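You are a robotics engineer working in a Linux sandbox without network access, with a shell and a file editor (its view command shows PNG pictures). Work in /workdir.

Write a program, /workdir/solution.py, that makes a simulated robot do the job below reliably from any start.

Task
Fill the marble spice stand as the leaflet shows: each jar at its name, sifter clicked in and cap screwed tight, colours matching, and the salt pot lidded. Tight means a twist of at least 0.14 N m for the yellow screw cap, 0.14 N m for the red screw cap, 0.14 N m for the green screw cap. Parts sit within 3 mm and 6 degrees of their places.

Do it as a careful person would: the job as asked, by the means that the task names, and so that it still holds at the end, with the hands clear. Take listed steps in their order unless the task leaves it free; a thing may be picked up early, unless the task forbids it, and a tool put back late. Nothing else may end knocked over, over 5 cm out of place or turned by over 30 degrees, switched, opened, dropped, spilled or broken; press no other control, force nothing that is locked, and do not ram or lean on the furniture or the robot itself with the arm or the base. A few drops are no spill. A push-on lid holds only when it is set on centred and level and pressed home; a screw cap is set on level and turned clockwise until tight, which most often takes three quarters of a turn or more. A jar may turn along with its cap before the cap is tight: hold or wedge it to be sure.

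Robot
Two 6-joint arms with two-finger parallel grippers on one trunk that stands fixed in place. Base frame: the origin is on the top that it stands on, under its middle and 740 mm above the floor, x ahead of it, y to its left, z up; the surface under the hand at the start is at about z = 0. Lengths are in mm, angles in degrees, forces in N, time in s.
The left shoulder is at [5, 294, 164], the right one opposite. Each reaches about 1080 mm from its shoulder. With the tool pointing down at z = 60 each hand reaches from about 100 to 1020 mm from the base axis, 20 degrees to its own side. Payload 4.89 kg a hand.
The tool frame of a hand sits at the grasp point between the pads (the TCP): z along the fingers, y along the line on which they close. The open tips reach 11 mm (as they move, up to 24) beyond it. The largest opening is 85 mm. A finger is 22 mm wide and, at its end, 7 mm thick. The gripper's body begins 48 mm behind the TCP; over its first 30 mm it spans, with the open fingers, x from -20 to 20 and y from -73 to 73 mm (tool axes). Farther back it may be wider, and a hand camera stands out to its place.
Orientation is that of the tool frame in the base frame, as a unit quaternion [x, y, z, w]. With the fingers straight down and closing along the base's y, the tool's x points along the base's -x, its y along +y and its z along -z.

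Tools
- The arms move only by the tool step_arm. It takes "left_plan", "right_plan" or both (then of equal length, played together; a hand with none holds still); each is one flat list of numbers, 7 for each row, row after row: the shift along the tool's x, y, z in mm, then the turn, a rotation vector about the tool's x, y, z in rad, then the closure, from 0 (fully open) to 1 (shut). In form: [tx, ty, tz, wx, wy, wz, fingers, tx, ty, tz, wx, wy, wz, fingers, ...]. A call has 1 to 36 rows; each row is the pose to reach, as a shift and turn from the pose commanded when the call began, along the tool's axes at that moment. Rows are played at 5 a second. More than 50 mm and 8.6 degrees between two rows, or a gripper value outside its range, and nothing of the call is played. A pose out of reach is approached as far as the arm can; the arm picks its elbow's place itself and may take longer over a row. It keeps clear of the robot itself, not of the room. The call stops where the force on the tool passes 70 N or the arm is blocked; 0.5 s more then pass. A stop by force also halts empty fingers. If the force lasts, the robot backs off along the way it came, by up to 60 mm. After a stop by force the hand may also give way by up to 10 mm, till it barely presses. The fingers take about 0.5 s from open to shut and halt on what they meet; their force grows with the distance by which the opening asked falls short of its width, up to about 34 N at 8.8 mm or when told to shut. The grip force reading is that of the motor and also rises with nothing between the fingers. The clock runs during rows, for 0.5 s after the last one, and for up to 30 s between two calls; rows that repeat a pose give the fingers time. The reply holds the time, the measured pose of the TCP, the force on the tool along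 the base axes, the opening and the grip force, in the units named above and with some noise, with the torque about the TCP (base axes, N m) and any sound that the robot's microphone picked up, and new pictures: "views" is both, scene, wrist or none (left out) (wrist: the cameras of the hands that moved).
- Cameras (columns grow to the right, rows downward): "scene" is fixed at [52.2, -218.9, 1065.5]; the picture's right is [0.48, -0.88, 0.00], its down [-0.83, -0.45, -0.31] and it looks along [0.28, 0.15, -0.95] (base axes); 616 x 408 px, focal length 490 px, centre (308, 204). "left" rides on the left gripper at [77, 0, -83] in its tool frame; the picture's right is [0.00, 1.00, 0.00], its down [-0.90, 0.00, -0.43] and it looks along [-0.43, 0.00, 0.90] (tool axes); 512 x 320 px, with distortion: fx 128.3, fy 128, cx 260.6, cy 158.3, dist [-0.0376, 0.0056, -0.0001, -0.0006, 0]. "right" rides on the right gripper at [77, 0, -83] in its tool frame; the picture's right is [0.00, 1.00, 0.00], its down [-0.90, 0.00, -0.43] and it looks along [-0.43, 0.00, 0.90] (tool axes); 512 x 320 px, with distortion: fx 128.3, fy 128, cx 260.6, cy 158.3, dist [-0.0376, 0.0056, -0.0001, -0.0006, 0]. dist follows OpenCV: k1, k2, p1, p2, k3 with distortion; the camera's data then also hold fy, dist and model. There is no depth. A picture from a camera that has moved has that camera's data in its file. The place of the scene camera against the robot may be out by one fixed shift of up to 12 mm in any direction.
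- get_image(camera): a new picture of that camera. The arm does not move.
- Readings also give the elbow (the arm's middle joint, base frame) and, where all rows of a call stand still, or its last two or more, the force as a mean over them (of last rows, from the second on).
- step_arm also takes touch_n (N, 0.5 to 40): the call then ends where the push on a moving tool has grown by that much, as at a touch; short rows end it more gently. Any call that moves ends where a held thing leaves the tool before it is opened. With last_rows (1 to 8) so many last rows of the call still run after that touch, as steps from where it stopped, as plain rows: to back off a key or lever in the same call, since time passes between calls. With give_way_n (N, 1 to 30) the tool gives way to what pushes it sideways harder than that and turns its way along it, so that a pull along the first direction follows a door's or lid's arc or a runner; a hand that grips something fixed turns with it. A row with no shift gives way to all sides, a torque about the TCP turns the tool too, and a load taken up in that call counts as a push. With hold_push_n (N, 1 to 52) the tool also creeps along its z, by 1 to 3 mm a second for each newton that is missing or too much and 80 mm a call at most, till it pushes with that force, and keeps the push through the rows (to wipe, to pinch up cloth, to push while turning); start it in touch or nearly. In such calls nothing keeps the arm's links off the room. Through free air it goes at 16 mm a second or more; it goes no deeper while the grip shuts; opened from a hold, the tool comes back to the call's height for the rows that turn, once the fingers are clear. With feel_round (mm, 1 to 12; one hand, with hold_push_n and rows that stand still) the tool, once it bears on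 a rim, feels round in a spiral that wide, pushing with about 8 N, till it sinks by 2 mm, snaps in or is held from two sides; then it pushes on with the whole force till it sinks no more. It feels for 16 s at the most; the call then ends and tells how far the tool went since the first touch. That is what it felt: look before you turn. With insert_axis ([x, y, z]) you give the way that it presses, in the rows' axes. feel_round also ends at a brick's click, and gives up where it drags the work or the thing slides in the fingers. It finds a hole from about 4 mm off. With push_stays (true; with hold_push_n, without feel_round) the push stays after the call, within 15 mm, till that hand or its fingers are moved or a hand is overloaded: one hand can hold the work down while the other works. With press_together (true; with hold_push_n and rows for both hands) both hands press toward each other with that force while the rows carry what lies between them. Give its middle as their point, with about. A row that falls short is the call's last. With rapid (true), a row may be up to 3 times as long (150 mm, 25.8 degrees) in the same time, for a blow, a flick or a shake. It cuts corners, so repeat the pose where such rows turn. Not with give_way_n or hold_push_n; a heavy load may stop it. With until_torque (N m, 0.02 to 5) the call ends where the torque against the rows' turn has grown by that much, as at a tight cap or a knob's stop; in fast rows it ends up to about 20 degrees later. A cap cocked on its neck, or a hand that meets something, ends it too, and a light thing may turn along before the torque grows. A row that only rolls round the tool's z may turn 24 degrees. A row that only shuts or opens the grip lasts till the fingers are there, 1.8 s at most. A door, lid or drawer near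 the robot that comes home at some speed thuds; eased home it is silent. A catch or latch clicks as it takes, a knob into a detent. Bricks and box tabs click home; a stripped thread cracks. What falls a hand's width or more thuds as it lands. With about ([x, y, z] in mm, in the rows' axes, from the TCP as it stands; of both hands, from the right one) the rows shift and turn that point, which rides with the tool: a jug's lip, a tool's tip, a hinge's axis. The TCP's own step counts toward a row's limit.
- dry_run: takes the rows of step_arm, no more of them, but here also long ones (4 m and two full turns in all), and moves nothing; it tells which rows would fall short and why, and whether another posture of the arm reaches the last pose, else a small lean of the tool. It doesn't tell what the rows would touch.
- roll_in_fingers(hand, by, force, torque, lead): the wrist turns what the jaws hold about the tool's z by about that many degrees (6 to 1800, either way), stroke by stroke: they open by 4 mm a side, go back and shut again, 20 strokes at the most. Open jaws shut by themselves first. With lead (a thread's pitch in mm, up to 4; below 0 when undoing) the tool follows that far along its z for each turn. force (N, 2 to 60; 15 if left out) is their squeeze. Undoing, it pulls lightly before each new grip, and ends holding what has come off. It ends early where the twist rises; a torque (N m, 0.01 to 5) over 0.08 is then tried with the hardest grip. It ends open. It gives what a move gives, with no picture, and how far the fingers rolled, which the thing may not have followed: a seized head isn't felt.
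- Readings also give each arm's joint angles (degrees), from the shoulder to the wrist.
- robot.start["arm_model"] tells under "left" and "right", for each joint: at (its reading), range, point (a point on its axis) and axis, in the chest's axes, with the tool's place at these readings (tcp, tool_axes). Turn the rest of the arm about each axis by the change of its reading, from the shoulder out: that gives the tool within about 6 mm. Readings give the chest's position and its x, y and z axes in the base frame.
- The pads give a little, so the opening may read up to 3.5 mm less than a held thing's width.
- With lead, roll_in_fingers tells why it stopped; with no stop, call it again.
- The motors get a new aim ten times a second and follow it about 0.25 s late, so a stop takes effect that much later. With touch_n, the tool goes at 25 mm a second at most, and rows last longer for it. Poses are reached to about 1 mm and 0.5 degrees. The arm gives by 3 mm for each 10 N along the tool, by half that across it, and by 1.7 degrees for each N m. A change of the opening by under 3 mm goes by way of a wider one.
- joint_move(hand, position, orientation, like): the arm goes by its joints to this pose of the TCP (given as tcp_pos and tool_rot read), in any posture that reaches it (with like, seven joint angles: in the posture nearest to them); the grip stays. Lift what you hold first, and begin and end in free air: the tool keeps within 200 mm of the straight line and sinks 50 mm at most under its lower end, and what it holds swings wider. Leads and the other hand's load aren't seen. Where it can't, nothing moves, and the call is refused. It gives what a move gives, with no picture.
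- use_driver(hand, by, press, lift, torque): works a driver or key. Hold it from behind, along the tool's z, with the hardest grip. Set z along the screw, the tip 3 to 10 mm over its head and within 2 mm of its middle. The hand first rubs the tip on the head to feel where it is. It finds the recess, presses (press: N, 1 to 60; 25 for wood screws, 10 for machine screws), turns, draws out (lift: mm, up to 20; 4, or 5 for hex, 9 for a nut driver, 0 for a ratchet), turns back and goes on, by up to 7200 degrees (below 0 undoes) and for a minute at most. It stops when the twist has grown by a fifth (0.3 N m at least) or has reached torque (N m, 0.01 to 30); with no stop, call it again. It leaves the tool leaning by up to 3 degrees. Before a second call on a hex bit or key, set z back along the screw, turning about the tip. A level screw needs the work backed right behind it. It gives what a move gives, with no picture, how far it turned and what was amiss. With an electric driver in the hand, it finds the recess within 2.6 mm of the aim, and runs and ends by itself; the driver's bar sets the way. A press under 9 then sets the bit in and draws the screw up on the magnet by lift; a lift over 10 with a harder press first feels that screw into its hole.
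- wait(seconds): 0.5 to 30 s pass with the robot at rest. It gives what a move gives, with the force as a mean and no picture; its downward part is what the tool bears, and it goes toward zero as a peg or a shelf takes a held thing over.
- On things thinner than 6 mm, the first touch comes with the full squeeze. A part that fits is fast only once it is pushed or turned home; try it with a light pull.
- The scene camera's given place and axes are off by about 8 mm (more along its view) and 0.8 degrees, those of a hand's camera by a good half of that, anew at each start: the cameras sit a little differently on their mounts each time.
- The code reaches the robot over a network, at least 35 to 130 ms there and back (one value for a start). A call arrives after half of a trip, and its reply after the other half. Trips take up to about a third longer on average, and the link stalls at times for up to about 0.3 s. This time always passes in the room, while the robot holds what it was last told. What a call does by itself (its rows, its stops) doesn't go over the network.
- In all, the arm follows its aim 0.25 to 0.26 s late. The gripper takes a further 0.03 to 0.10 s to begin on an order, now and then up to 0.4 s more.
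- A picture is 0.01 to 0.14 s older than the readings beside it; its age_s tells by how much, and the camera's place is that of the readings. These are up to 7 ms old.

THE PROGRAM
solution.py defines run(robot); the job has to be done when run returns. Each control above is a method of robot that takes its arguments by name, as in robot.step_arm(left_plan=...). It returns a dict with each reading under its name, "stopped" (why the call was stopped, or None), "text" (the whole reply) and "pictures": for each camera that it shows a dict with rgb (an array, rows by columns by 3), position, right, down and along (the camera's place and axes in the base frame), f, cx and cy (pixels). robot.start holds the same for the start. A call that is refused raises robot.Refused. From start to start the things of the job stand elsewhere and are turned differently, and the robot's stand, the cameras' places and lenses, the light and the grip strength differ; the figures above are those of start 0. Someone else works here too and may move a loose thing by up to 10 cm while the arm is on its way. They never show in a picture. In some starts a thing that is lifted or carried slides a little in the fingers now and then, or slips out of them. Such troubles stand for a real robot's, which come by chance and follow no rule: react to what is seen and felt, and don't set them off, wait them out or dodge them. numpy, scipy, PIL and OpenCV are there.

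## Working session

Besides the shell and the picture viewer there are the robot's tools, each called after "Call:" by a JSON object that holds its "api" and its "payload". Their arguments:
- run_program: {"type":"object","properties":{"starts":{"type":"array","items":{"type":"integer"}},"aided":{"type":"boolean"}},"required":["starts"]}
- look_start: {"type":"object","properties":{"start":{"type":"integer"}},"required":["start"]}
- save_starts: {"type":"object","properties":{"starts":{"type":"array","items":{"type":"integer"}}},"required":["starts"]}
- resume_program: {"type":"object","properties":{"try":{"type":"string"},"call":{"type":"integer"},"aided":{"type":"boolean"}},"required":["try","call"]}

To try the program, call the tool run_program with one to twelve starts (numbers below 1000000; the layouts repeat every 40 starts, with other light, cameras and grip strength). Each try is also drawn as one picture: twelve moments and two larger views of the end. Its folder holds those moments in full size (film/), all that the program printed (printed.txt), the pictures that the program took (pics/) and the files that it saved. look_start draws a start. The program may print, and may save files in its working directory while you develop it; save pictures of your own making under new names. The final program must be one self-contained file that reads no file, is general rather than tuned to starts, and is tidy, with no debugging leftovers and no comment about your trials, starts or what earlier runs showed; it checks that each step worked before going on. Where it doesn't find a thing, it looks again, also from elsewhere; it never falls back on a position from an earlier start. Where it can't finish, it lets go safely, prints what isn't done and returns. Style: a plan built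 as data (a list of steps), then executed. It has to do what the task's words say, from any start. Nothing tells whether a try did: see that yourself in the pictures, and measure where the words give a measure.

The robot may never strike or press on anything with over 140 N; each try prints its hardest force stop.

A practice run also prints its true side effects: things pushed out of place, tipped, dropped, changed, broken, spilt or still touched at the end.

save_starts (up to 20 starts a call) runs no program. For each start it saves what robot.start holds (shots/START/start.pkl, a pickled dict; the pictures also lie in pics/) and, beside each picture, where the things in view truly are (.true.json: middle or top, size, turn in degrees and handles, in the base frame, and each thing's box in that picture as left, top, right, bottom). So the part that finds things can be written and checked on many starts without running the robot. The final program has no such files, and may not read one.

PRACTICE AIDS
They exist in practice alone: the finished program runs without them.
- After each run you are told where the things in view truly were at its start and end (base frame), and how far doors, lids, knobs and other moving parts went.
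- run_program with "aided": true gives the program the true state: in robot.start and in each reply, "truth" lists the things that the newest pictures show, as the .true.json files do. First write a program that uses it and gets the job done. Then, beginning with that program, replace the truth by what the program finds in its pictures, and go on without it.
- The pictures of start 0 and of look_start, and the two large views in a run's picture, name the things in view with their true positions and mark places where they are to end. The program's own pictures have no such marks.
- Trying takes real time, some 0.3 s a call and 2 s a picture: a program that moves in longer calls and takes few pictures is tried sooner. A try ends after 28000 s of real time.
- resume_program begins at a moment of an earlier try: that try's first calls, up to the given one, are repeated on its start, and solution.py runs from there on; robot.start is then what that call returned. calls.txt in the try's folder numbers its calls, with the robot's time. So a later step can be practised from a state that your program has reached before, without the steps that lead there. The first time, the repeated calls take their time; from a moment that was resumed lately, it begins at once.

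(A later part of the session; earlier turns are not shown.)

View /workdir/v/a.png

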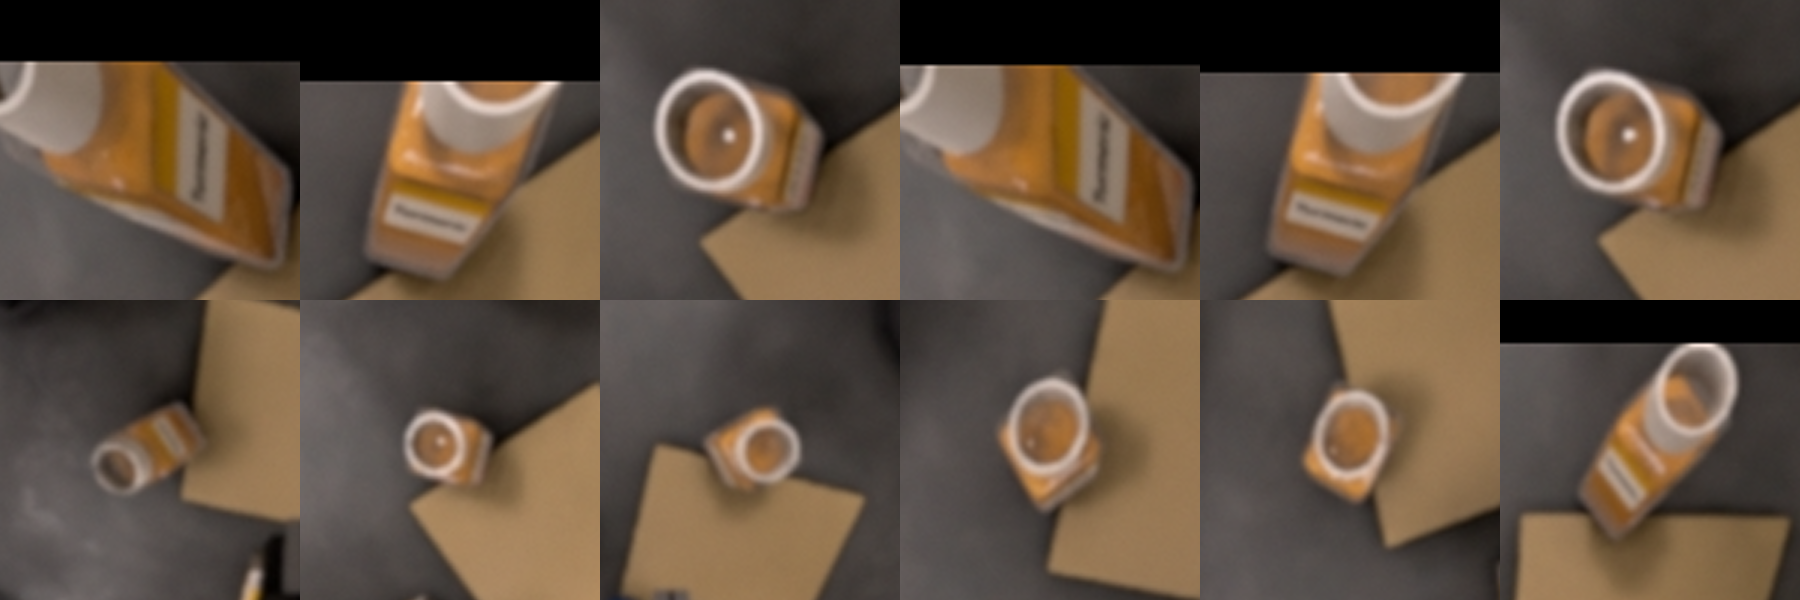

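```bash
cd /workdir && ls && wc -l src/*.py
```

```text
dev
lg.sh
mk.sh
mont.py
pics
runs
shots
solution.py
src
src_016
src_017b
src_019
src_032
start0
truth.py
v
   91 src/00_head.py
  213 src/10_things.py
  128 src/20_arm.py
  281 src/30_hand.py
  157 src/40_view.py
  211 src/50_search.py
  206 src/55_edges.py
  276 src/60_find.py
  287 src/70_grasp.py
  205 src/80_skills.py
   54 src/90_plan.py
 2109 total
```

```bash
cd /workdir && cat src/00_head.py src/10_things.py src/20_arm.py
```

```text
"""Fill the marble spice stand: jars, sifters, screw caps, salt pot and lid.

Lengths are in mm and angles in degrees.  A pose is a 4 x 4 matrix.  The file holds, in this
order: geometry, the things of the job, the arms, the cameras, the skills and the plan.
"""
import copy
import itertools
from collections import namedtuple
from functools import cached_property, partial

import cv2
import numpy as np
from scipy.ndimage import gaussian_filter1d
from scipy.spatial.transform import Rotation

# ---------------------------------------------------------------------------------- geometry

X, Y, Z = np.eye(3)


class Trouble(Exception):
    """A step did not work out as expected."""


def unit(v):
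    return v / np.maximum(np.linalg.norm(v, axis=-1, keepdims=True), 1e-9)


def turn(axis, degrees):
    return Rotation.from_rotvec(unit(np.asarray(axis, float)) * np.radians(degrees)).as_matrix()


def make_pose(position=(0, 0, 0), axes=None):
    pose = np.eye(4)
    pose[:3, 3] = position
    if axes is not None:
        pose[:3, :3] = axes
    return pose


def small_pose(v):
    """The pose for a shift v[:3] and a rotation vector v[3:] in degrees."""
    return make_pose(v[:3], cv2.Rodrigues(np.radians(np.asarray(v[3:6], float)))[0])


def shifted(pose, shift):
    return make_pose(pose[:3, 3] + shift, pose[:3, :3])


def inverse(pose):
    return make_pose(-pose[:3, :3].T @ pose[:3, 3], pose[:3, :3].T)


def apply(pose, points):
    return np.asarray(points, float) @ pose[:3, :3].T + pose[:3, 3]


def difference(a, b):
    """Shift and rotation vector (degrees) from pose a to pose b, along the axes of a."""
    step = inverse(a) @ b
    return np.r_[step[:3, 3], np.degrees(Rotation.from_matrix(step[:3, :3]).as_rotvec())]


def heading(v):
    return np.degrees(np.arctan2(v[1], v[0]))


def wrapped(degrees, period=360):
    return (degrees + period / 2) % period - period / 2


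def tilt_of(pose):
    return np.degrees(np.arccos(np.clip(pose[2, 2], -1, 1)))


def level(pose):
    """The same pose with its z axis swung upright the shortest way."""
    swing = turn(np.cross(pose[:3, 2], Z) + 1e-9 * X, tilt_of(pose))
    return make_pose(pose[:3, 3], swing @ pose[:3, :3])


def pointing_down(yaw, pitch=0.0):
    """Tool axes with the camera behind the heading yaw and the fingers pitched toward it."""
    return turn(Z, yaw) @ turn(Y, -pitch) @ np.diag([-1.0, 1.0, -1.0])


def ring(count, offset=0.0):
    angles = (np.arange(count) + offset) * 2 * np.pi / count
    return np.c_[np.cos(angles), np.sin(angles), np.zeros(count)]


# ------------------------------------------------------------------------ the things of the job

# A thing's frame has its origin in the middle of its foot and z along its axis.  A piece is an
# upright cylinder or square prism.  A grip has a width, a height on the axis, a depth from the
# finger tips, a shift toward the pads' lower corner when they lean, and the step by which it can
# be turned; the first is the one to fit the thing with.  The seat is the height of the foot above
# the counter once the thing is fitted.  On its way there the thing meets its guide lead_in above
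# the seat, and it comes to rest at most resting above it.
Piece = namedtuple('Piece', 'square radius bottom top')
Grip = namedtuple('Grip', 'width height depth aside step')
Kind = namedtuple('Kind', 'name pieces grips seat lead_in resting')
Solid = namedtuple('Solid', 'pose half round')

JAR = Kind('jar', [Piece(True, 22, 0, 72), Piece(False, 18, 72, 88)],
           [Grip(44, 55, 14, 0, 90), Grip(36, 82, 6, 4, 15), Grip(44, 30, 14, 0, 90)], 14, 26, 8)
POT = Kind('pot', [Piece(False, 22, 0, 55)], [Grip(44, 43, 12, 0, 15)], 14, 26, 8)
CAP = Kind('cap', [Piece(False, 22, 0, 20)], [Grip(44, 12, 8, 4, 15)], 90, 15, 7)
SIFTER = Kind('sifter', [Piece(False, 14, 0, 7), Piece(False, 18, 7, 10)],
              [Grip(36, 8.5, 3.7, 4, 15)], 95, 7, 4.5)
LID = Kind('lid', [Piece(False, 16.5, 0, 8), Piece(False, 23, 8, 14), Piece(False, 9, 14, 28)],
           [Grip(18, 23.5, 7, 4, 15)], 61, 8, 4)
UPSIDE_DOWN_GRIPS = {'cap': Grip(44, 8, 8, -4, 15), 'sifter': Grip(28, 1.5, 2.1, -7, 15),
                     'lid': Grip(46, 11, 6, -4, 15)}

SPICE_PAINTS = {'yellow': 'ochre', 'red': 'red', 'green': 'olive'}
NECK_BORE, POT_BORE, CAP_BORE = 15.5, 18.5, 18.5
LABEL_HEIGHT, LABEL_HALF = 45.8, (16.3, 9.3)

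STAND_HALF = np.array([155.0, 40.0, 20.0])
STAND_TOP = 40.0
POCKETS = {'yellow': -112.5, 'red': -37.5, 'green': 37.5, 'blue': 112.5}
STRIP_Y, STRIP_HALF = -33.0, (21.9, 3.8)
BOARD_TOP = 8.0
BOARD_HALVES = {'left': np.array([110.0, 95.0, 0.0]), 'right': np.array([120.0, 110.0, 0.0])}
DISH_HALF = np.array([65.0, 102.0, 16.0])
LEAFLET_WIDTH, LEAFLET_LENGTH, LEAFLET_LEAN = 420.0, 297.0, 27.0


def box(low, high, frame=np.eye(4)):
    low, high = np.array(low, float), np.array(high, float)
    return Solid(frame @ make_pose((low + high) / 2), (high - low) / 2, False)


def rod(a, b, radius):
    a, b = np.array(a, float), np.array(b, float)
    along = unit(b - a)
    across = unit(np.cross(Y, along))
    axes = np.c_[across, np.cross(along, across), along]
    half = np.array([radius, radius, np.linalg.norm(b - a) / 2])
    return Solid(make_pose((a + b) / 2, axes), half, True)


class Solids:
    """Boxes and cylinders that stand in the way of the robot or of its view."""

    def __init__(self, solids):
        self.middles = np.array([s.pose[:3, 3] for s in solids])
        self.axes = np.array([s.pose[:3, :3] for s in solids])
        self.halves = np.array([s.half for s in solids])
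        self.round = np.array([s.round for s in solids])

    def gaps(self, balls):
        """How far each of the balls (rows of x, y, z, radius) stays from the nearest solid."""
        local = (balls[None, :, :3] - self.middles[:, None]) @ self.axes
        out = np.abs(local) - self.halves[:, None]
        radial = np.hypot(local[self.round, :, 0], local[self.round, :, 1])
        out[self.round, :, 0] = radial - self.halves[self.round, :1]
        out[self.round, :, 1] = -1e3
        distance = np.linalg.norm(np.maximum(out, 0), axis=2) + np.minimum(out.max(axis=2), 0)
        return distance.min(axis=0) - balls[:, 3]

    def hide(self, eye, points):
        """Whether the line of sight from eye to each of the points runs through a solid."""
        start = (eye - self.middles[:, None]) @ self.axes
        step = (points - eye) @ self.axes + 1e-9
        ends = (np.array([-1, 1])[:, None, None, None] * self.halves[:, None] - start) / step
        enter, leave = ends.min(axis=0).max(axis=2), ends.max(axis=0).min(axis=2)
        nearest = -(start * step)[..., :2].sum(axis=2) / (step[..., :2] ** 2).sum(axis=2)
        nearest = np.minimum(np.maximum(nearest, np.maximum(enter, 0)), np.minimum(leave, 1))
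        radial = np.linalg.norm((start + nearest[..., None] * step)[..., :2], axis=2)
        inside = ~self.round[:, None] | (radial < self.halves[:, :1])
        return ((np.maximum(enter, 0) < np.minimum(leave, 1)) & inside).any(axis=0)


class Part:
    """A loose part; pose is None as long as it is not found, and tried lists earlier grasps."""

    def __init__(self, name, kind, colour):
        self.name, self.kind, self.colour = name, kind, colour
        self.paint = SPICE_PAINTS[colour] if kind is JAR else colour
        self.pocket = 'blue' if kind is LID else colour
        self.pose, self.flat, self.fitted = None, False, False
        self.tried = []

    @property
    def height(self):
        return self.kind.pieces[-1].top

    @property
    def widest(self):
        return max(self.kind.pieces, key=lambda piece: piece.radius)

    @property
    def middle(self):
        return apply(self.pose, Z * self.height / 2)

    def solids(self, pose):
        return [Solid(pose @ make_pose(Z * (p.bottom + p.top) / 2),
                      np.array([p.radius, p.radius, (p.top - p.bottom) / 2]), not p.square)
                for p in self.kind.pieces]

    def corners(self):
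        """Points along the edges of the part, in its own frame."""
        points = []
        for piece in self.kind.pieces:
            outline = ring(16)
            if piece.square:
                outline /= np.abs(outline).max(axis=1, keepdims=True)
            points += [outline * piece.radius + Z * z for z in (piece.bottom, piece.top)]
        return np.vstack(points)

    def balls(self):
        corners = self.corners()[::2]
        return np.c_[corners, np.zeros(len(corners))]

    def lowest(self, pose):
        return apply(pose, self.corners())[:, 2].min()


class Room:
    """What is known of the counter and of all that stands on it."""

    def __init__(self):
        self.stand = None
        self.leaflet = None
        self.dish = None
        self.boards = {}
        self.touched = []
        self.back_wall, self.left_wall = 670.0, 580.0
        parts = [Part(f'{spice} jar', JAR, colour) for spice, colour in
                 (('turmeric', 'yellow'), ('paprika', 'red'), ('parsley', 'green'))]
        parts += [Part(f'{colour} {kind.name}', kind, colour)
                  for kind in (SIFTER, CAP) for colour in ('yellow', 'red', 'green')]
        parts += [Part('salt pot', POT, 'blue'), Part('salt pot lid', LID, 'brown')]
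        self.parts = {part.name: part for part in parts}
        self.play = {colour: np.eye(4) for colour in POCKETS}

    def seat(self, part):
        """The pose of the part when fitted, given how its jar or pot sits in the pocket."""
        place = make_pose((POCKETS[part.pocket], 0, part.kind.seat))
        return self.stand @ place @ self.play[part.pocket]

    def loose_parts(self):
        return [part for part in self.parts.values() if part.pose is not None and not part.fitted]

    def stack(self, part):
        """The parts that are fitted in the same pocket, from the bottom up."""
        return [p for p in self.parts.values() if p.fitted and p.pocket == part.pocket]

    def under(self, part):
        """The parts that this one lies on, if it lies on top of its jar or pot."""
        near = np.linalg.norm(part.pose[:3, 3] - self.seat(part)[:3, 3]) < 25
        return self.stack(part) if near else []

    def landing(self, part, pose):
        """Where the part would come to rest if it fell straight down from pose."""
        obstacles = self.obstacles([part])
        while part.lowest(pose) > 4 and obstacles.gaps(place_balls(pose, part.balls())).min() > 0:
            pose = shifted(pose, -2 * Z)
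        return pose

    def place_stand(self, pose):
        self.stand = pose
        for part in self.parts.values():
            if part.fitted:
                part.pose = self.seat(part)

    def beside_boards(self, points):
        """How far points lie outside the boards, seen from above; below zero on a board."""
        slabs = [Solid(pose, BOARD_HALVES[side] + Z * 1e3, False)
                 for side, pose in self.boards.items()]
        return Solids(slabs).gaps(np.c_[points, np.zeros(len(points))])

    def ground(self, points, margin=0.0):
        return np.where(self.beside_boards(points) < margin, BOARD_TOP, 0.0)

    def furniture(self):
        """Walls, the camera mast, leaflet and dish, and what a hand has met unawares."""
        solids = [box((-400, self.left_wall, -50), (900, 1200, 1500)),
                  box((self.back_wall, -1200, -50), (1200, 1200, 1500)),
                  rod((0, 0, 0), (0, 0, 90), 55),
                  box((-130, -26, 80), (75, 26, 108)),
                  rod((0, 0, 100), (-200, 0, 800), 20)]
        if self.leaflet is not None:
            half = LEAFLET_WIDTH / 2
            face = self.leaflet @ make_pose(axes=turn(Y, LEAFLET_LEAN))
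            solids += [box((0, -half, 0), (30, half, LEAFLET_LENGTH), face),
                       box((0, -half, 0), (193, half, 6), self.leaflet),
                       box((90, -half, 0), (193, half, 170), self.leaflet)]
        if self.dish is not None:
            solids.append(box(-DISH_HALF * [1, 1, 0], DISH_HALF * [1, 1, 2], self.dish))
        return solids + self.touched

    def obstacles(self, without=()):
        solids = self.furniture()
        if self.stand is not None and 'stand' not in without:
            solids.append(Solid(self.stand @ make_pose(Z * STAND_HALF[2]), STAND_HALF, False))
        for part in self.parts.values():
            if part.pose is not None and part not in without:
                solids += part.solids(part.pose)
        return Solids(solids)


# -------------------------------------------------------------------------------- the arm model

MIRROR = {'left': np.array([1.0, -1.0, 1.0]), 'right': np.ones(3)}
SHOULDER = np.array([60.0, -420.0, 164.0])
UPPER_ARM, FOREARM, WRIST_OFFSET, WRIST_LINK, TOOL_LENGTH = 425.0, 392.0, 134.0, 100.0, 242.0
JOINT_LOW = np.array([-166, -92, 8, -60, 20, -168])
JOINT_HIGH = np.array([166, 108, 162.5, 265, 160, 168])
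OPEN = 85.0
BASES = {side: np.array([(*(SHOULDER * mirror)[:2], z, 65 if z < 60 else 51)
                         for z in (0, 24, 48, 78, 108, 138, 168, 198)])
         for side, mirror in MIRROR.items()}
# The robot keeps these balls, which stand for the open hand, a margin away from its own body.
GUARDED = np.array([(x, side * y, 10.6, 0) for x in (-11, 11) for y in (42.5, 49.5)
                    for side in (1, -1)]
                   + [(0, 57, -47, 21), (0, -57, -47, 21), (0, 0, -95, 47), (0, 0, -135, 42),
                      (82, 0, -105, 18)])
SELF_MARGIN, ARM_MARGIN = 40.0, 36.0


def joints_for(side, pose):
    """Joint angles that put the tool at pose with the elbow up, or None if there are none."""
    mirror = MIRROR[side]
    x, z = pose[:3, 0] * mirror, pose[:3, 2] * mirror
    wrist = pose[:3, 3] * mirror - TOOL_LENGTH * z - SHOULDER
    radius = np.hypot(wrist[0], wrist[1])
    if radius <= WRIST_OFFSET:
        return None
    pan = np.arctan2(wrist[1], wrist[0]) - np.arcsin(WRIST_OFFSET / radius)
    ahead, aside = np.array([[np.cos(pan), np.sin(pan), 0], [-np.sin(pan), np.cos(pan), 0]])
    link = unit(np.cross(z, aside))
    end = wrist - WRIST_LINK * link
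    out, up = end @ ahead, end[2]
    cosine = (out ** 2 + up ** 2 - UPPER_ARM ** 2 - FOREARM ** 2) / (2 * UPPER_ARM * FOREARM)
    if abs(cosine) > 1:
        return None
    elbow = np.arccos(cosine)
    lift = np.arctan2(out, up) - np.arctan2(FOREARM * np.sin(elbow), UPPER_ARM + FOREARM * cosine)
    joints = np.degrees([pan, lift, elbow, lift + elbow + np.arctan2(link[2], link @ ahead),
                         np.arccos(z @ aside), np.arctan2(np.cross(x, link) @ z, -link @ x)])
    return joints if np.all((joints > JOINT_LOW) & (joints < JOINT_HIGH)) else None


def tip_reach(width):
    """How far the finger tips reach beyond the tool's centre at this opening."""
    return 57.15 * np.sqrt(1 - (width / 114.3 - 0.1) ** 2) - 32.8


def finger_balls(width):
    tip = tip_reach(width)
    return np.array([(x, side * (width / 2 + radius), tip - back, radius)
                     for side in (1, -1) for x in (-7.5, 0, 7.5)
                     for back, radius in ((3.5, 3.5), (12, 4), (22, 5), (33, 6))])


def knuckle_balls(width):
    """The inner links, which come nearer together than the fingers do."""
    return np.array([(x, side * (width / 2 + out), tip_reach(width) - back, 6)
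                     for side in (1, -1) for x in (-14, 0, 14) for back, out in ((58, 6), (70, 2))])


def palm_balls(width):
    balls = [(0, 0, -68, 20), (0, 0, -100, 44), (0, 0, -135, 42), (-42, 0, -105, 15),
             (58, 0, -108, 10), (82, 0, -96, 20)]
    for side in (1, -1):
        balls += [(0, side * (width / 2 + 13), tip_reach(width) - 48, 14),
                  (0, side * 24, -68, 20), (0, side * (45 + width / 10), -60, 20)]
    return np.array(balls, float)


def place_balls(pose, balls):
    return np.c_[apply(pose, balls[:, :3]), balls[:, 3]]


def ball_gap(a, b):
    distance = np.linalg.norm(a[:, None, :3] - b[None, :, :3], axis=2)
    return (distance - a[:, None, 3] - b[None, :, 3]).min()


class Posture:
    """An arm at given joint angles, as balls in the base frame."""

    def __init__(self, side, joints, width):
        pan, lift, elbow, bend, swing, roll = np.radians(joints)
        self.joints, mirror = joints, MIRROR[side]
        self.other_base = BASES[side] * [1, -1, 1, 1]
        ahead, aside = np.array([[np.cos(pan), np.sin(pan), 0], [-np.sin(pan), np.cos(pan), 0]])
        knee = SHOULDER + UPPER_ARM * (np.sin(lift) * ahead + np.cos(lift) * Z)
        end = knee + FOREARM * (np.sin(lift + elbow) * ahead + np.cos(lift + elbow) * Z)
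        link = np.cos(bend - lift - elbow) * ahead + np.sin(bend - lift - elbow) * Z
        wrist = end + WRIST_LINK * link + WRIST_OFFSET * aside
        z = np.cos(swing) * aside + np.sin(swing) * np.cross(aside, link)
        x = -np.cos(roll) * link + np.sin(roll) * np.cross(link, z)

        def chain(a, b, radius, count):
            share = np.linspace(0, 1, count)[:, None]
            return np.c_[(a + share * (b - a)) * mirror, np.full(count, radius)]

        self.tool = make_pose((wrist + TOOL_LENGTH * z) * mirror,
                              np.c_[x * mirror, np.cross(z * mirror, x * mirror), z * mirror])
        self.upper_arm = chain(SHOULDER + 138 * aside, knee + 138 * aside, 52, 18)
        self.post = np.vstack([BASES[side], self.upper_arm])
        self.hull = chain(SHOULDER + 118 * aside, knee + 138 * aside, 75, 8)
        self.housing = chain(SHOULDER + 60 * aside, SHOULDER + 150 * aside, 60, 4)
        self.forearm = np.vstack([chain(knee + 27 * aside, knee + 147 * aside, 56, 4),
                                  chain(knee + 7 * aside, end + 7 * aside, 39, 12)])
        self.wrist = np.vstack([chain(end - 13 * aside, end + 127 * aside, 40, 5),
                                chain(wrist - 110 * link, wrist + 10 * link, 40, 5),
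                                chain(wrist - 20 * z, wrist + 70 * z, 40, 4)])
        self.palm = place_balls(self.tool, palm_balls(width))
        self.fingers = place_balls(self.tool, finger_balls(width))
        self.front = np.vstack([self.wrist, place_balls(self.tool, GUARDED)])
        self.links = np.vstack([self.upper_arm, self.housing, self.forearm, self.front])

    def self_gap(self):
        """Room left before the hand comes nearer to the robot's body than it is allowed to."""
        return min(ball_gap(self.front, self.post) - SELF_MARGIN,
                   ball_gap(self.front, self.housing) - 10,
                   ball_gap(self.links, self.other_base) - SELF_MARGIN - 2)

    def gap_to(self, other):
        return ball_gap(self.links, other.links) - ARM_MARGIN

    def room_gap(self, obstacles):
        arm = np.vstack([self.hull, self.forearm, self.wrist, self.palm])
        return min(obstacles.gaps(arm).min() - 8, obstacles.gaps(self.fingers).min(),
                   (arm[:, 2] - arm[:, 3]).min() - BOARD_TOP - 6)
```

```bash
cd /workdir && cat src/30_hand.py src/40_view.py
```

```text
# ------------------------------------------------------------------------------ moving the hands

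ROW_SHIFT, ROW_TURN, CALL_ROWS, CALL_TURN = 42.0, 7.5, 34, 160.0
CRUISE = 122.0          # fingers and loads travel at this height, above all loose things
TRAVEL_GAP = 12.0


def rows_needed(a, b, shift=ROW_SHIFT):
    step = difference(a, b)
    return max(np.linalg.norm(step[:3]) / shift, np.linalg.norm(step[3:]) / ROW_TURN)


def straight(a, b, shift=ROW_SHIFT):
    """Poses on the straight way from a to b, one for each row."""
    count, step = int(rows_needed(a, b, shift)) + 1, difference(a, b)
    return [a @ small_pose(step * i / count) for i in range(1, count + 1)]


def backed(pose, distance):
    return pose @ make_pose(-Z * distance)


def thinned(poses):
    """Those poses after the first that are needed as rows."""
    kept = poses[:1]
    for pose, following in zip(poses[1:], poses[2:]):
        if rows_needed(kept[-1], following) > 1:
            kept.append(pose)
    return kept[1:] + poses[-1:]


class Rig:
    """The robot, its latest readings and the room as it knows it."""

    def __init__(self, robot):
        self.robot, self.reading = robot, dict(robot.start)
        self.room = Room()
        self.left, self.right = Hand(self, 'left'), Hand(self, 'right')
        self.left.other, self.right.other = self.right, self.left
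        self.hands = [self.left, self.right]

    def call(self, control, **arguments):
        """Use one of the robot's controls and take in its readings."""
        try:
            reply = getattr(self.robot, control)(**arguments)
        except self.robot.Refused as refusal:
            raise Trouble(f'{control} was refused: {refusal}') from refusal
        self.reading.update(reply)
        for hand in self.hands:
            hand.width = min(hand.read('grip_width'), OPEN)
        return reply

    def last_sound(self):
        """The latest sound that was heard since this was last asked."""
        return str(self.reading.pop('heard', ''))

    def go_home(self):
        """Take both hands home, each making way for the other where that is needed."""
        for hand in self.hands * 2:
            home = next(hand.perches()).tool
            if rows_needed(hand.pose, home) > 1:
                hand.reach(home)


class Hand:
    """One arm with its gripper and camera; load is the part held and hold its pose in the tool."""

    def __init__(self, rig, side):
        self.rig, self.room, self.side, self.other = rig, rig.room, side, None
        self.width = self.opening = OPEN
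        self.load, self.hold, self.grip = None, None, None
        self.mount = np.zeros(6)

    def read(self, name):
        return self.rig.reading[f'{self.side}_{name}']

    @property
    def pose(self):
        axes = Rotation.from_quat(self.read('tool_rot')).as_matrix()
        return make_pose(self.read('tcp_pos'), axes)

    @property
    def posture(self):
        return Posture(self.side, np.delete(self.read('joint angles'), 2), self.width)

    def bearing_of(self, point):
        return heading(point - SHOULDER * MIRROR[self.side])

    def distance_to(self, points):
        return np.linalg.norm((points - SHOULDER * MIRROR[self.side])[..., :2], axis=-1)

    def supposing(self, width, load=None, hold=None):
        """A copy of the hand with another opening and load, to plan with."""
        hand = copy.copy(self)
        hand.width, hand.load, hand.hold = width, load, hold
        return hand

    def posture_at(self, pose):
        joints = joints_for(self.side, pose)
        return None if joints is None else Posture(self.side, joints, self.width)

    def postures_to(self, start, goal):
        """Postures along a straight way, or None if a part of it is out of reach."""
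        postures = [self.posture_at(pose) for pose in straight(start, goal, 20)]
        return None if None in postures else postures

    def underside(self, pose):
        """Height of the lowest point of fingers and load with the tool at pose."""
        low = (place_balls(pose, finger_balls(self.width)) @ [0, 0, 1, -1]).min()
        return min(low, self.load.lowest(pose @ self.hold)) if self.load else low

    def clear(self, postures, obstacles, gap, spare=0.0):
        """Whether arm and load keep gap to the obstacles, and spare to the robot, throughout."""
        for posture in postures:
            if posture is None or posture.self_gap() < spare or posture.room_gap(obstacles) < gap:
                return False
            if self.load:
                balls = place_balls(posture.tool @ self.hold, self.load.balls())
                if min(obstacles.gaps(balls).min(), ball_gap(balls, posture.post)) < gap:
                    return False
        return True

    def can_pass(self, poses, obstacles, gap=2.0):
        """Whether the straight ways from each of the poses to the next are clear."""
        ways = (self.postures_to(a, b) for a, b in zip(poses, poses[1:]))
        return (self.clear([self.posture_at(poses[-1]), self.posture_at(poses[0])], obstacles, gap)
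                and all(way and self.clear(way, obstacles, gap) for way in ways))

    def raised(self, pose, height=CRUISE):
        return shifted(pose, Z * max(height - self.underside(pose), 0))

    def swing(self, stops, step):
        """Postures from each of the stops to the next, with all joints turning evenly."""
        for a, b in zip(stops, stops[1:]):
            count = int(np.abs(b.joints - a.joints) @ [1, 1, 1, 0.5, 0.5, 0.3] / step) + 1
            for joints in np.linspace(a.joints, b.joints, count + 1)[1:]:
                yield Posture(self.side, joints, self.width)

    def perches(self):
        """Postures high over the counter, to rest in or to pass through; the first is home."""
        mirror = MIRROR[self.side]
        for height, radius, bearing in itertools.product(
                (300, 440, 600), (380, 520), (0, 25, -25, 50, -50, 75, -75, 100, -100)):
            place = (SHOULDER * [1, 1, 0] + radius * turn(Z, bearing) @ X + height * Z) * mirror
            posture = self.posture_at(make_pose(place, pointing_down(bearing * mirror[1])))
            if posture and abs(place[1]) < 780:
                yield posture

    def routes(self, goal, avoid=None):
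        """Clear ways that lead up, across and down to goal, each as a list of postures."""
        obstacles, here = self.room.obstacles([self.load]), self.posture
        nearest = min(here.gap_to(avoid) - 1, 0) if avoid else None

        def free(postures, gap, spare):
            return postures is not None and all(
                self.clear([p], obstacles, gap, spare) and not (avoid and p.gap_to(avoid) < nearest)
                for p in postures)

        if not self.clear([self.posture_at(goal)], obstacles, 2):
            return
        legs = []
        for height in (CRUISE, 180, 280):
            top = self.raised(goal, height)
            up = self.postures_to(self.pose, self.raised(self.pose, height))
            down, over = self.postures_to(top, goal), self.posture_at(top)
            if over and free(down, 2, 0):
                legs.append(([here] + (up if free(up, -2, -3) else []), [over] + down))
        for perch, (up, down) in itertools.product([None, *self.perches()], legs):
            stops = [up[-1], perch, down[0]] if perch else [up[-1], down[0]]
            gap = min(TRAVEL_GAP, *(p.room_gap(obstacles) - 2 for p in (up[-1], down[0])))
            spare = min(TRAVEL_GAP, *(p.self_gap() - 1 for p in (up[-1], down[0])))
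            if all(free(self.swing(stops, step), gap, spare) for step in (20, 3)):
                yield [*up, *self.swing(stops, 1.5), *down[1:]]

    def refuges(self, postures, margin=0.0):
        """Postures that leave room for the other arm in all of these; None stands for staying."""
        def gap(mine):
            return min(p.gap_to(mine) for p in postures)

        here, obstacles = self.posture, self.room.obstacles([self.load])
        if gap(here) > margin:
            return [None]
        gaps = {perch: gap(perch) for perch in self.perches() if self.clear([perch], obstacles, 12)}
        return sorted((perch for perch in gaps if gaps[perch] > margin), key=lambda perch:
                      np.abs(perch.joints - here.joints)[:3].sum() - 4 * min(gaps[perch], 80))

    def has_room(self, poses):
        """Whether the other arm could keep well away from this one at all of these poses."""
        return bool(self.other.refuges([self.posture_at(pose) for pose in poses], 15))

    def follow(self, way):
        self.play(thinned([posture.tool for posture in way]))

    def retire(self, perch):
        """Go to the perch if that can be done with the other arm where it is."""
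        way = next(self.routes(perch.tool, self.other.posture), None)
        if way:
            self.follow(way)
        return way is not None

    def give_way(self, postures):
        """Leave room for the other arm in all of these postures; tells whether that worked."""
        return any(perch is None or self.retire(perch) for perch in self.refuges(postures)[:6])

    def claim(self, poses):
        """Have the other arm leave room for this one at all of these poses."""
        postures = [posture for posture in map(self.posture_at, poses) if posture]
        if postures and not self.other.give_way(postures):
            raise Trouble(f'the {self.other.side} arm cannot get out of the way')

    def play(self, poses, **options):
        """Run the tool through poses.  Gives the last reply; only a touch may end it early."""
        while True:
            here = self.pose
            rows = [difference(here, pose) for pose in poses[:CALL_ROWS]]
            rows = list(itertools.takewhile(lambda r: np.linalg.norm(r[3:]) < CALL_TURN, rows))
            plan = [float(number) for row in rows + rows[-1:]
                    for number in (*row[:3], *np.radians(row[3:]), 1 - self.opening / OPEN)]
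            reply = self.rig.call('step_arm', **{f'{self.side}_plan': plan}, **options)
            if self.load and self.width < self.grip.width - 6:
                part, self.load = self.load, None
                part.pose, part.flat = self.room.landing(part, self.pose @ self.hold), False
                raise Trouble(f'the {part.name} has left the fingers')
            if options and (reply['stopped'] or len(rows) == len(poses)):
                return reply
            if reply['stopped'] or rows_needed(self.pose, poses[len(rows) - 1]) > 0.4:
                raise Trouble(f'the {self.side} arm was held up: {reply["stopped"]}')
            poses = poses[len(rows):]
            if not poses:
                return reply

    def reach(self, goal, onward=()):
        """Go to goal if there is a clear way, with room made for the poses that follow it."""
        ahead = [posture for posture in map(self.posture_at, onward) if posture]
        for way in itertools.islice(self.routes(goal), 5):
            if self.other.give_way(way[::-3] + ahead):
                self.follow(way)
                return True
        return False

    def travel(self, goal, onward=()):
        """Go to goal, by way of both arms' homes if they block each other."""
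        if not self.reach(goal, onward):
            self.rig.go_home()
            if not self.reach(goal, onward):
                raise Trouble(f'there is no clear way for the {self.side} hand')

    def slide(self, goal, shift=ROW_SHIFT, **options):
        """Go straight to goal."""
        self.claim(straight(self.pose, goal, 20))
        return self.play(straight(self.pose, goal, shift), **options)

    def settle(self, goal):
        """Go straight to goal and correct what is left of the way."""
        for _ in range(4):
            self.slide(goal)
            step = difference(self.pose, goal)
            if np.linalg.norm(step[:2]) < 0.7 and np.linalg.norm(step[3:]) < 0.5:
                return

    def feel(self, goal, force=5.0, shift=ROW_SHIFT):
        """Go slowly toward goal; tells whether something was touched on the way."""
        return bool(self.slide(goal, shift, touch_n=force)['stopped'])

    def lower(self, goal):
        if self.feel(goal):
            raise Trouble(f'the {self.side} hand has touched something on its way down')

    def withdraw(self, back=0.0):
        """Go back along the fingers and then up to cruising height."""
        poses = [self.pose, backed(self.pose, back)]
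        poses.append(self.raised(poses[-1]))
        poses = straight(*poses[:2], 15) + straight(*poses[1:])
        self.claim(poses)
        self.play(poses)

    def set_fingers(self, opening):
        self.opening = float(np.clip(opening, 0, OPEN))
        self.play([self.pose] * 2)


# ---------------------------------------------------------------------------------------- views

CAMERA = np.array([77.0, 0.0, -83.0])
CAMERA_AXES = np.array([[0, -0.903, -0.43], [1, 0, 0], [0, -0.43, 0.903]])

# For each paint: the hues at which it sets in, is full, begins to fade and is gone, and the
# saturations at which it sets in and is full.
PAINTS = {'yellow': ((38, 42, 64, 74), (0.12, 0.3)), 'ochre': ((22, 28, 42, 50), (0.45, 0.62)),
          'red': ((-24, -12, 14, 20), (0.12, 0.35)), 'green': ((75, 95, 150, 170), (0.08, 0.25)),
          'blue': ((195, 208, 232, 250), (0.1, 0.3)), 'brown': ((6, 15, 31, 36), (0.06, 0.2)),
          'olive': ((43, 53, 95, 115), (0.08, 0.2))}


def ramp(values, low, high):
    return np.clip((values - low) / (high - low), 0, 1)


def grid(xs, ys, z):
    return np.stack(np.meshgrid(xs, ys, [z], indexing='ij'), axis=-1)[:, :, 0].astype(float)


def pick_up(image, pixels):
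    """The values of an image at an array of pixels with two leading axes."""
    return cv2.remap(image, pixels.astype(np.float32), None, cv2.INTER_LINEAR)


def hand_solids(width):
    """Fingers, knuckles and palm in the tool's frame, as far as they block the hand's camera."""
    tip, solids = tip_reach(width), [box((-38, -45, -150), (38, 45, -62))]
    for side in (1, -1):
        mirror = np.diag([1.0, side, 1.0, 1.0])
        solids += [box((-11.5, width / 2, tip - 40), (11.5, width / 2 + 8, tip + 0.5), mirror),
                   box((-15, width / 2 + 2, tip - 58), (15, width / 2 + 24, tip - 34), mirror),
                   box((-20, width / 2, -90), (20, 54 + width / 4, tip - 52), mirror),
                   box((-20, 8 + width / 5, -90), (20, 50, tip - 66), mirror)]
    return solids


class Outlook:
    """Where things show to a hand's camera when the tool is at a given pose."""

    def __init__(self, hand, tool, posture):
        picture = hand.rig.robot.start['pictures'][hand.side]
        self.rows, self.columns = picture['rgb'].shape[:2]
        self.lens = picture['f'], picture['fy'], picture['cx'], picture['cy'], picture['dist']
        self.tool, self.mount = tool, hand.mount
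        self.nominal = tool @ make_pose(CAMERA, CAMERA_AXES)
        self.arms = np.vstack([posture.post, posture.housing, posture.forearm,
                               BASES[hand.other.side]])
        self.fingers = [Solid(tool @ s.pose, s.half, False) for s in hand_solids(hand.width)]
        load = hand.load.solids(tool @ hand.hold) if hand.load else []
        self.in_front = Solids(self.fingers + load)

    def camera(self, mount=None):
        return self.nominal @ small_pose(self.mount if mount is None else mount)

    @property
    def eye(self):
        return self.camera()[:3, 3]

    def pixels(self, points, mount=None):
        """Columns and rows at which points show; far outside the picture if they do not."""
        local = apply(inverse(self.camera(mount)), points)
        depth = np.maximum(local[..., 2], np.hypot(local[..., 0], local[..., 1]) / 3.2 + 1e-6)
        x, y = local[..., 0] / depth, local[..., 1] / depth
        fx, fy, cx, cy, (k1, k2, p1, p2, _) = self.lens
        r2 = x * x + y * y
        scale = 1 + k1 * r2 + k2 * r2 * r2
        return np.stack([fx * (x * scale + 2 * p1 * x * y + p2 * (r2 + 2 * x * x)) + cx,
                         fy * (y * scale + 2 * p2 * x * y + p1 * (r2 + 2 * y * y)) + cy], axis=-1)

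    def sees(self, points, obstacles=None):
        """Whether points lie in the picture with nothing that is known in front of them."""
        pixels, eye = self.pixels(points), self.eye
        seen = np.all((pixels > 3) & (pixels < [self.columns - 4, self.rows - 4]), axis=1)
        seen[seen] = ~self.in_front.hide(eye, points[seen])
        rays, balls = points[seen] - eye, self.arms[:, :3] - eye
        along = unit(rays) @ balls.T
        missed = (balls ** 2).sum(axis=1) - along ** 2 > self.arms[:, 3] ** 2
        reach = np.linalg.norm(rays, axis=1, keepdims=True)
        seen[seen] = (missed | (along < 0) | (along > reach)).all(axis=1)
        if obstacles is not None:
            seen[seen] = ~obstacles.hide(eye, points[seen])
        return seen


class View(Outlook):
    """A new picture from a hand's camera."""

    def __init__(self, hand):
        picture = hand.rig.call('get_image', camera=hand.side)['pictures'][hand.side]
        super().__init__(hand, hand.pose, hand.posture)
        axes = Rotation.from_matrix(np.c_[picture['right'], picture['down'], picture['along']])
        self.nominal[:3, :3] = axes.as_matrix()
        self.arms = np.vstack([self.arms, hand.other.posture.links, hand.other.posture.palm])
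        self.side, self.rgb, self.layers = hand.side, np.asarray(picture['rgb'], np.float32), {}

    def of_load(self):
        """The same view, with the load as a thing to look at rather than as a hindrance."""
        view = copy.copy(self)
        view.in_front = Solids(self.fingers)
        vars(view).pop('unblocked', None)
        return view

    @cached_property
    def unblocked(self):
        """An image that is 1 where the robot does not block the view."""
        rows, columns = self.rows, self.columns
        fx, fy, cx, cy, distortion = self.lens
        pixels = grid(np.arange(3.5, columns, 8), np.arange(3.5, rows, 8), 0)
        rays = cv2.undistortPoints(pixels[..., :2].reshape(-1, 1, 2),
                                   np.array([[fx, 0, cx], [0, fy, cy], [0, 0, 1]]), distortion)
        rays = unit(np.c_[rays[:, 0], np.ones(len(rays))])
        seen = self.sees(apply(self.camera(), rays * 900)).reshape(pixels.shape[:2]).T
        return ramp(cv2.resize(seen.astype(np.float32), (columns, rows)), 0.5, 1)

    @cached_property
    def hsv(self):
        """Hue, saturation and value, scaled so that the counter is a grey of value 1."""
        counter = grid(range(60, 441, 20), range(-480, 481, 20), 0).reshape(-1, 3)
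        counter = counter[self.sees(counter)]
        colours = pick_up(self.rgb, self.pixels(counter)[None])[0] if len(counter) else []
        greys = [c + 1 for c in colours if np.ptp(c) < 0.28 * c.max()] or [np.full(3, 80.0)]
        cast = np.median([c / c.mean() for c in greys], axis=0)
        grey = cast * np.median(np.mean(greys, axis=1))
        balanced = np.minimum(self.rgb / grey, 255 / grey.max())    # overexposed channels end alike
        hue, saturation, value = cv2.split(cv2.cvtColor(balanced.astype(np.float32),
                                                        cv2.COLOR_RGB2HSV))
        hue += 12 * (saturation - 0.5)      # in the shade, yellow turns deeper and more orange
        return (hue + 60) % 360 - 60, saturation, value

    def layer(self, paint):
        """An image of how much each pixel looks like this paint, from 0 to 1.

        White is lighter than the counter as a whole, pale is lighter than what lies around it.
        """
        if paint not in self.layers:
            hue, saturation, value = self.hsv
            if paint == 'white':
                layer = ramp(value * (1 - saturation), 1.0, 1.7) * ramp(saturation, 0.35, 0.2)
            elif paint == 'light':
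                layer = np.log(np.clip(value, 0.6, 1.8)) * (1 - self.layer('white'))
            elif paint == 'pale':
                pale = cv2.GaussianBlur(value * (1 - saturation), (0, 0), 0.6)
                ground = cv2.blur(cv2.morphologyEx(pale, cv2.MORPH_OPEN, np.ones((23, 23))), (9, 9))
                layer = ramp(pale / (ground + 0.25), 1.05, 1.6) * ramp(saturation, 0.4, 0.22)
            else:
                hues, saturations = PAINTS[paint]
                layer = (ramp(hue, *hues[:2]) * ramp(hue, hues[3], hues[2])
                         * ramp(saturation, *saturations))
                strength = layer * saturation * value
                fringe = 0.2 * cv2.dilate(strength, np.ones((5, 5)))
                layer = layer * ramp(strength - fringe, 0.05, 0.18)
            self.layers[paint] = layer.astype(np.float32)
        return self.layers[paint]
```

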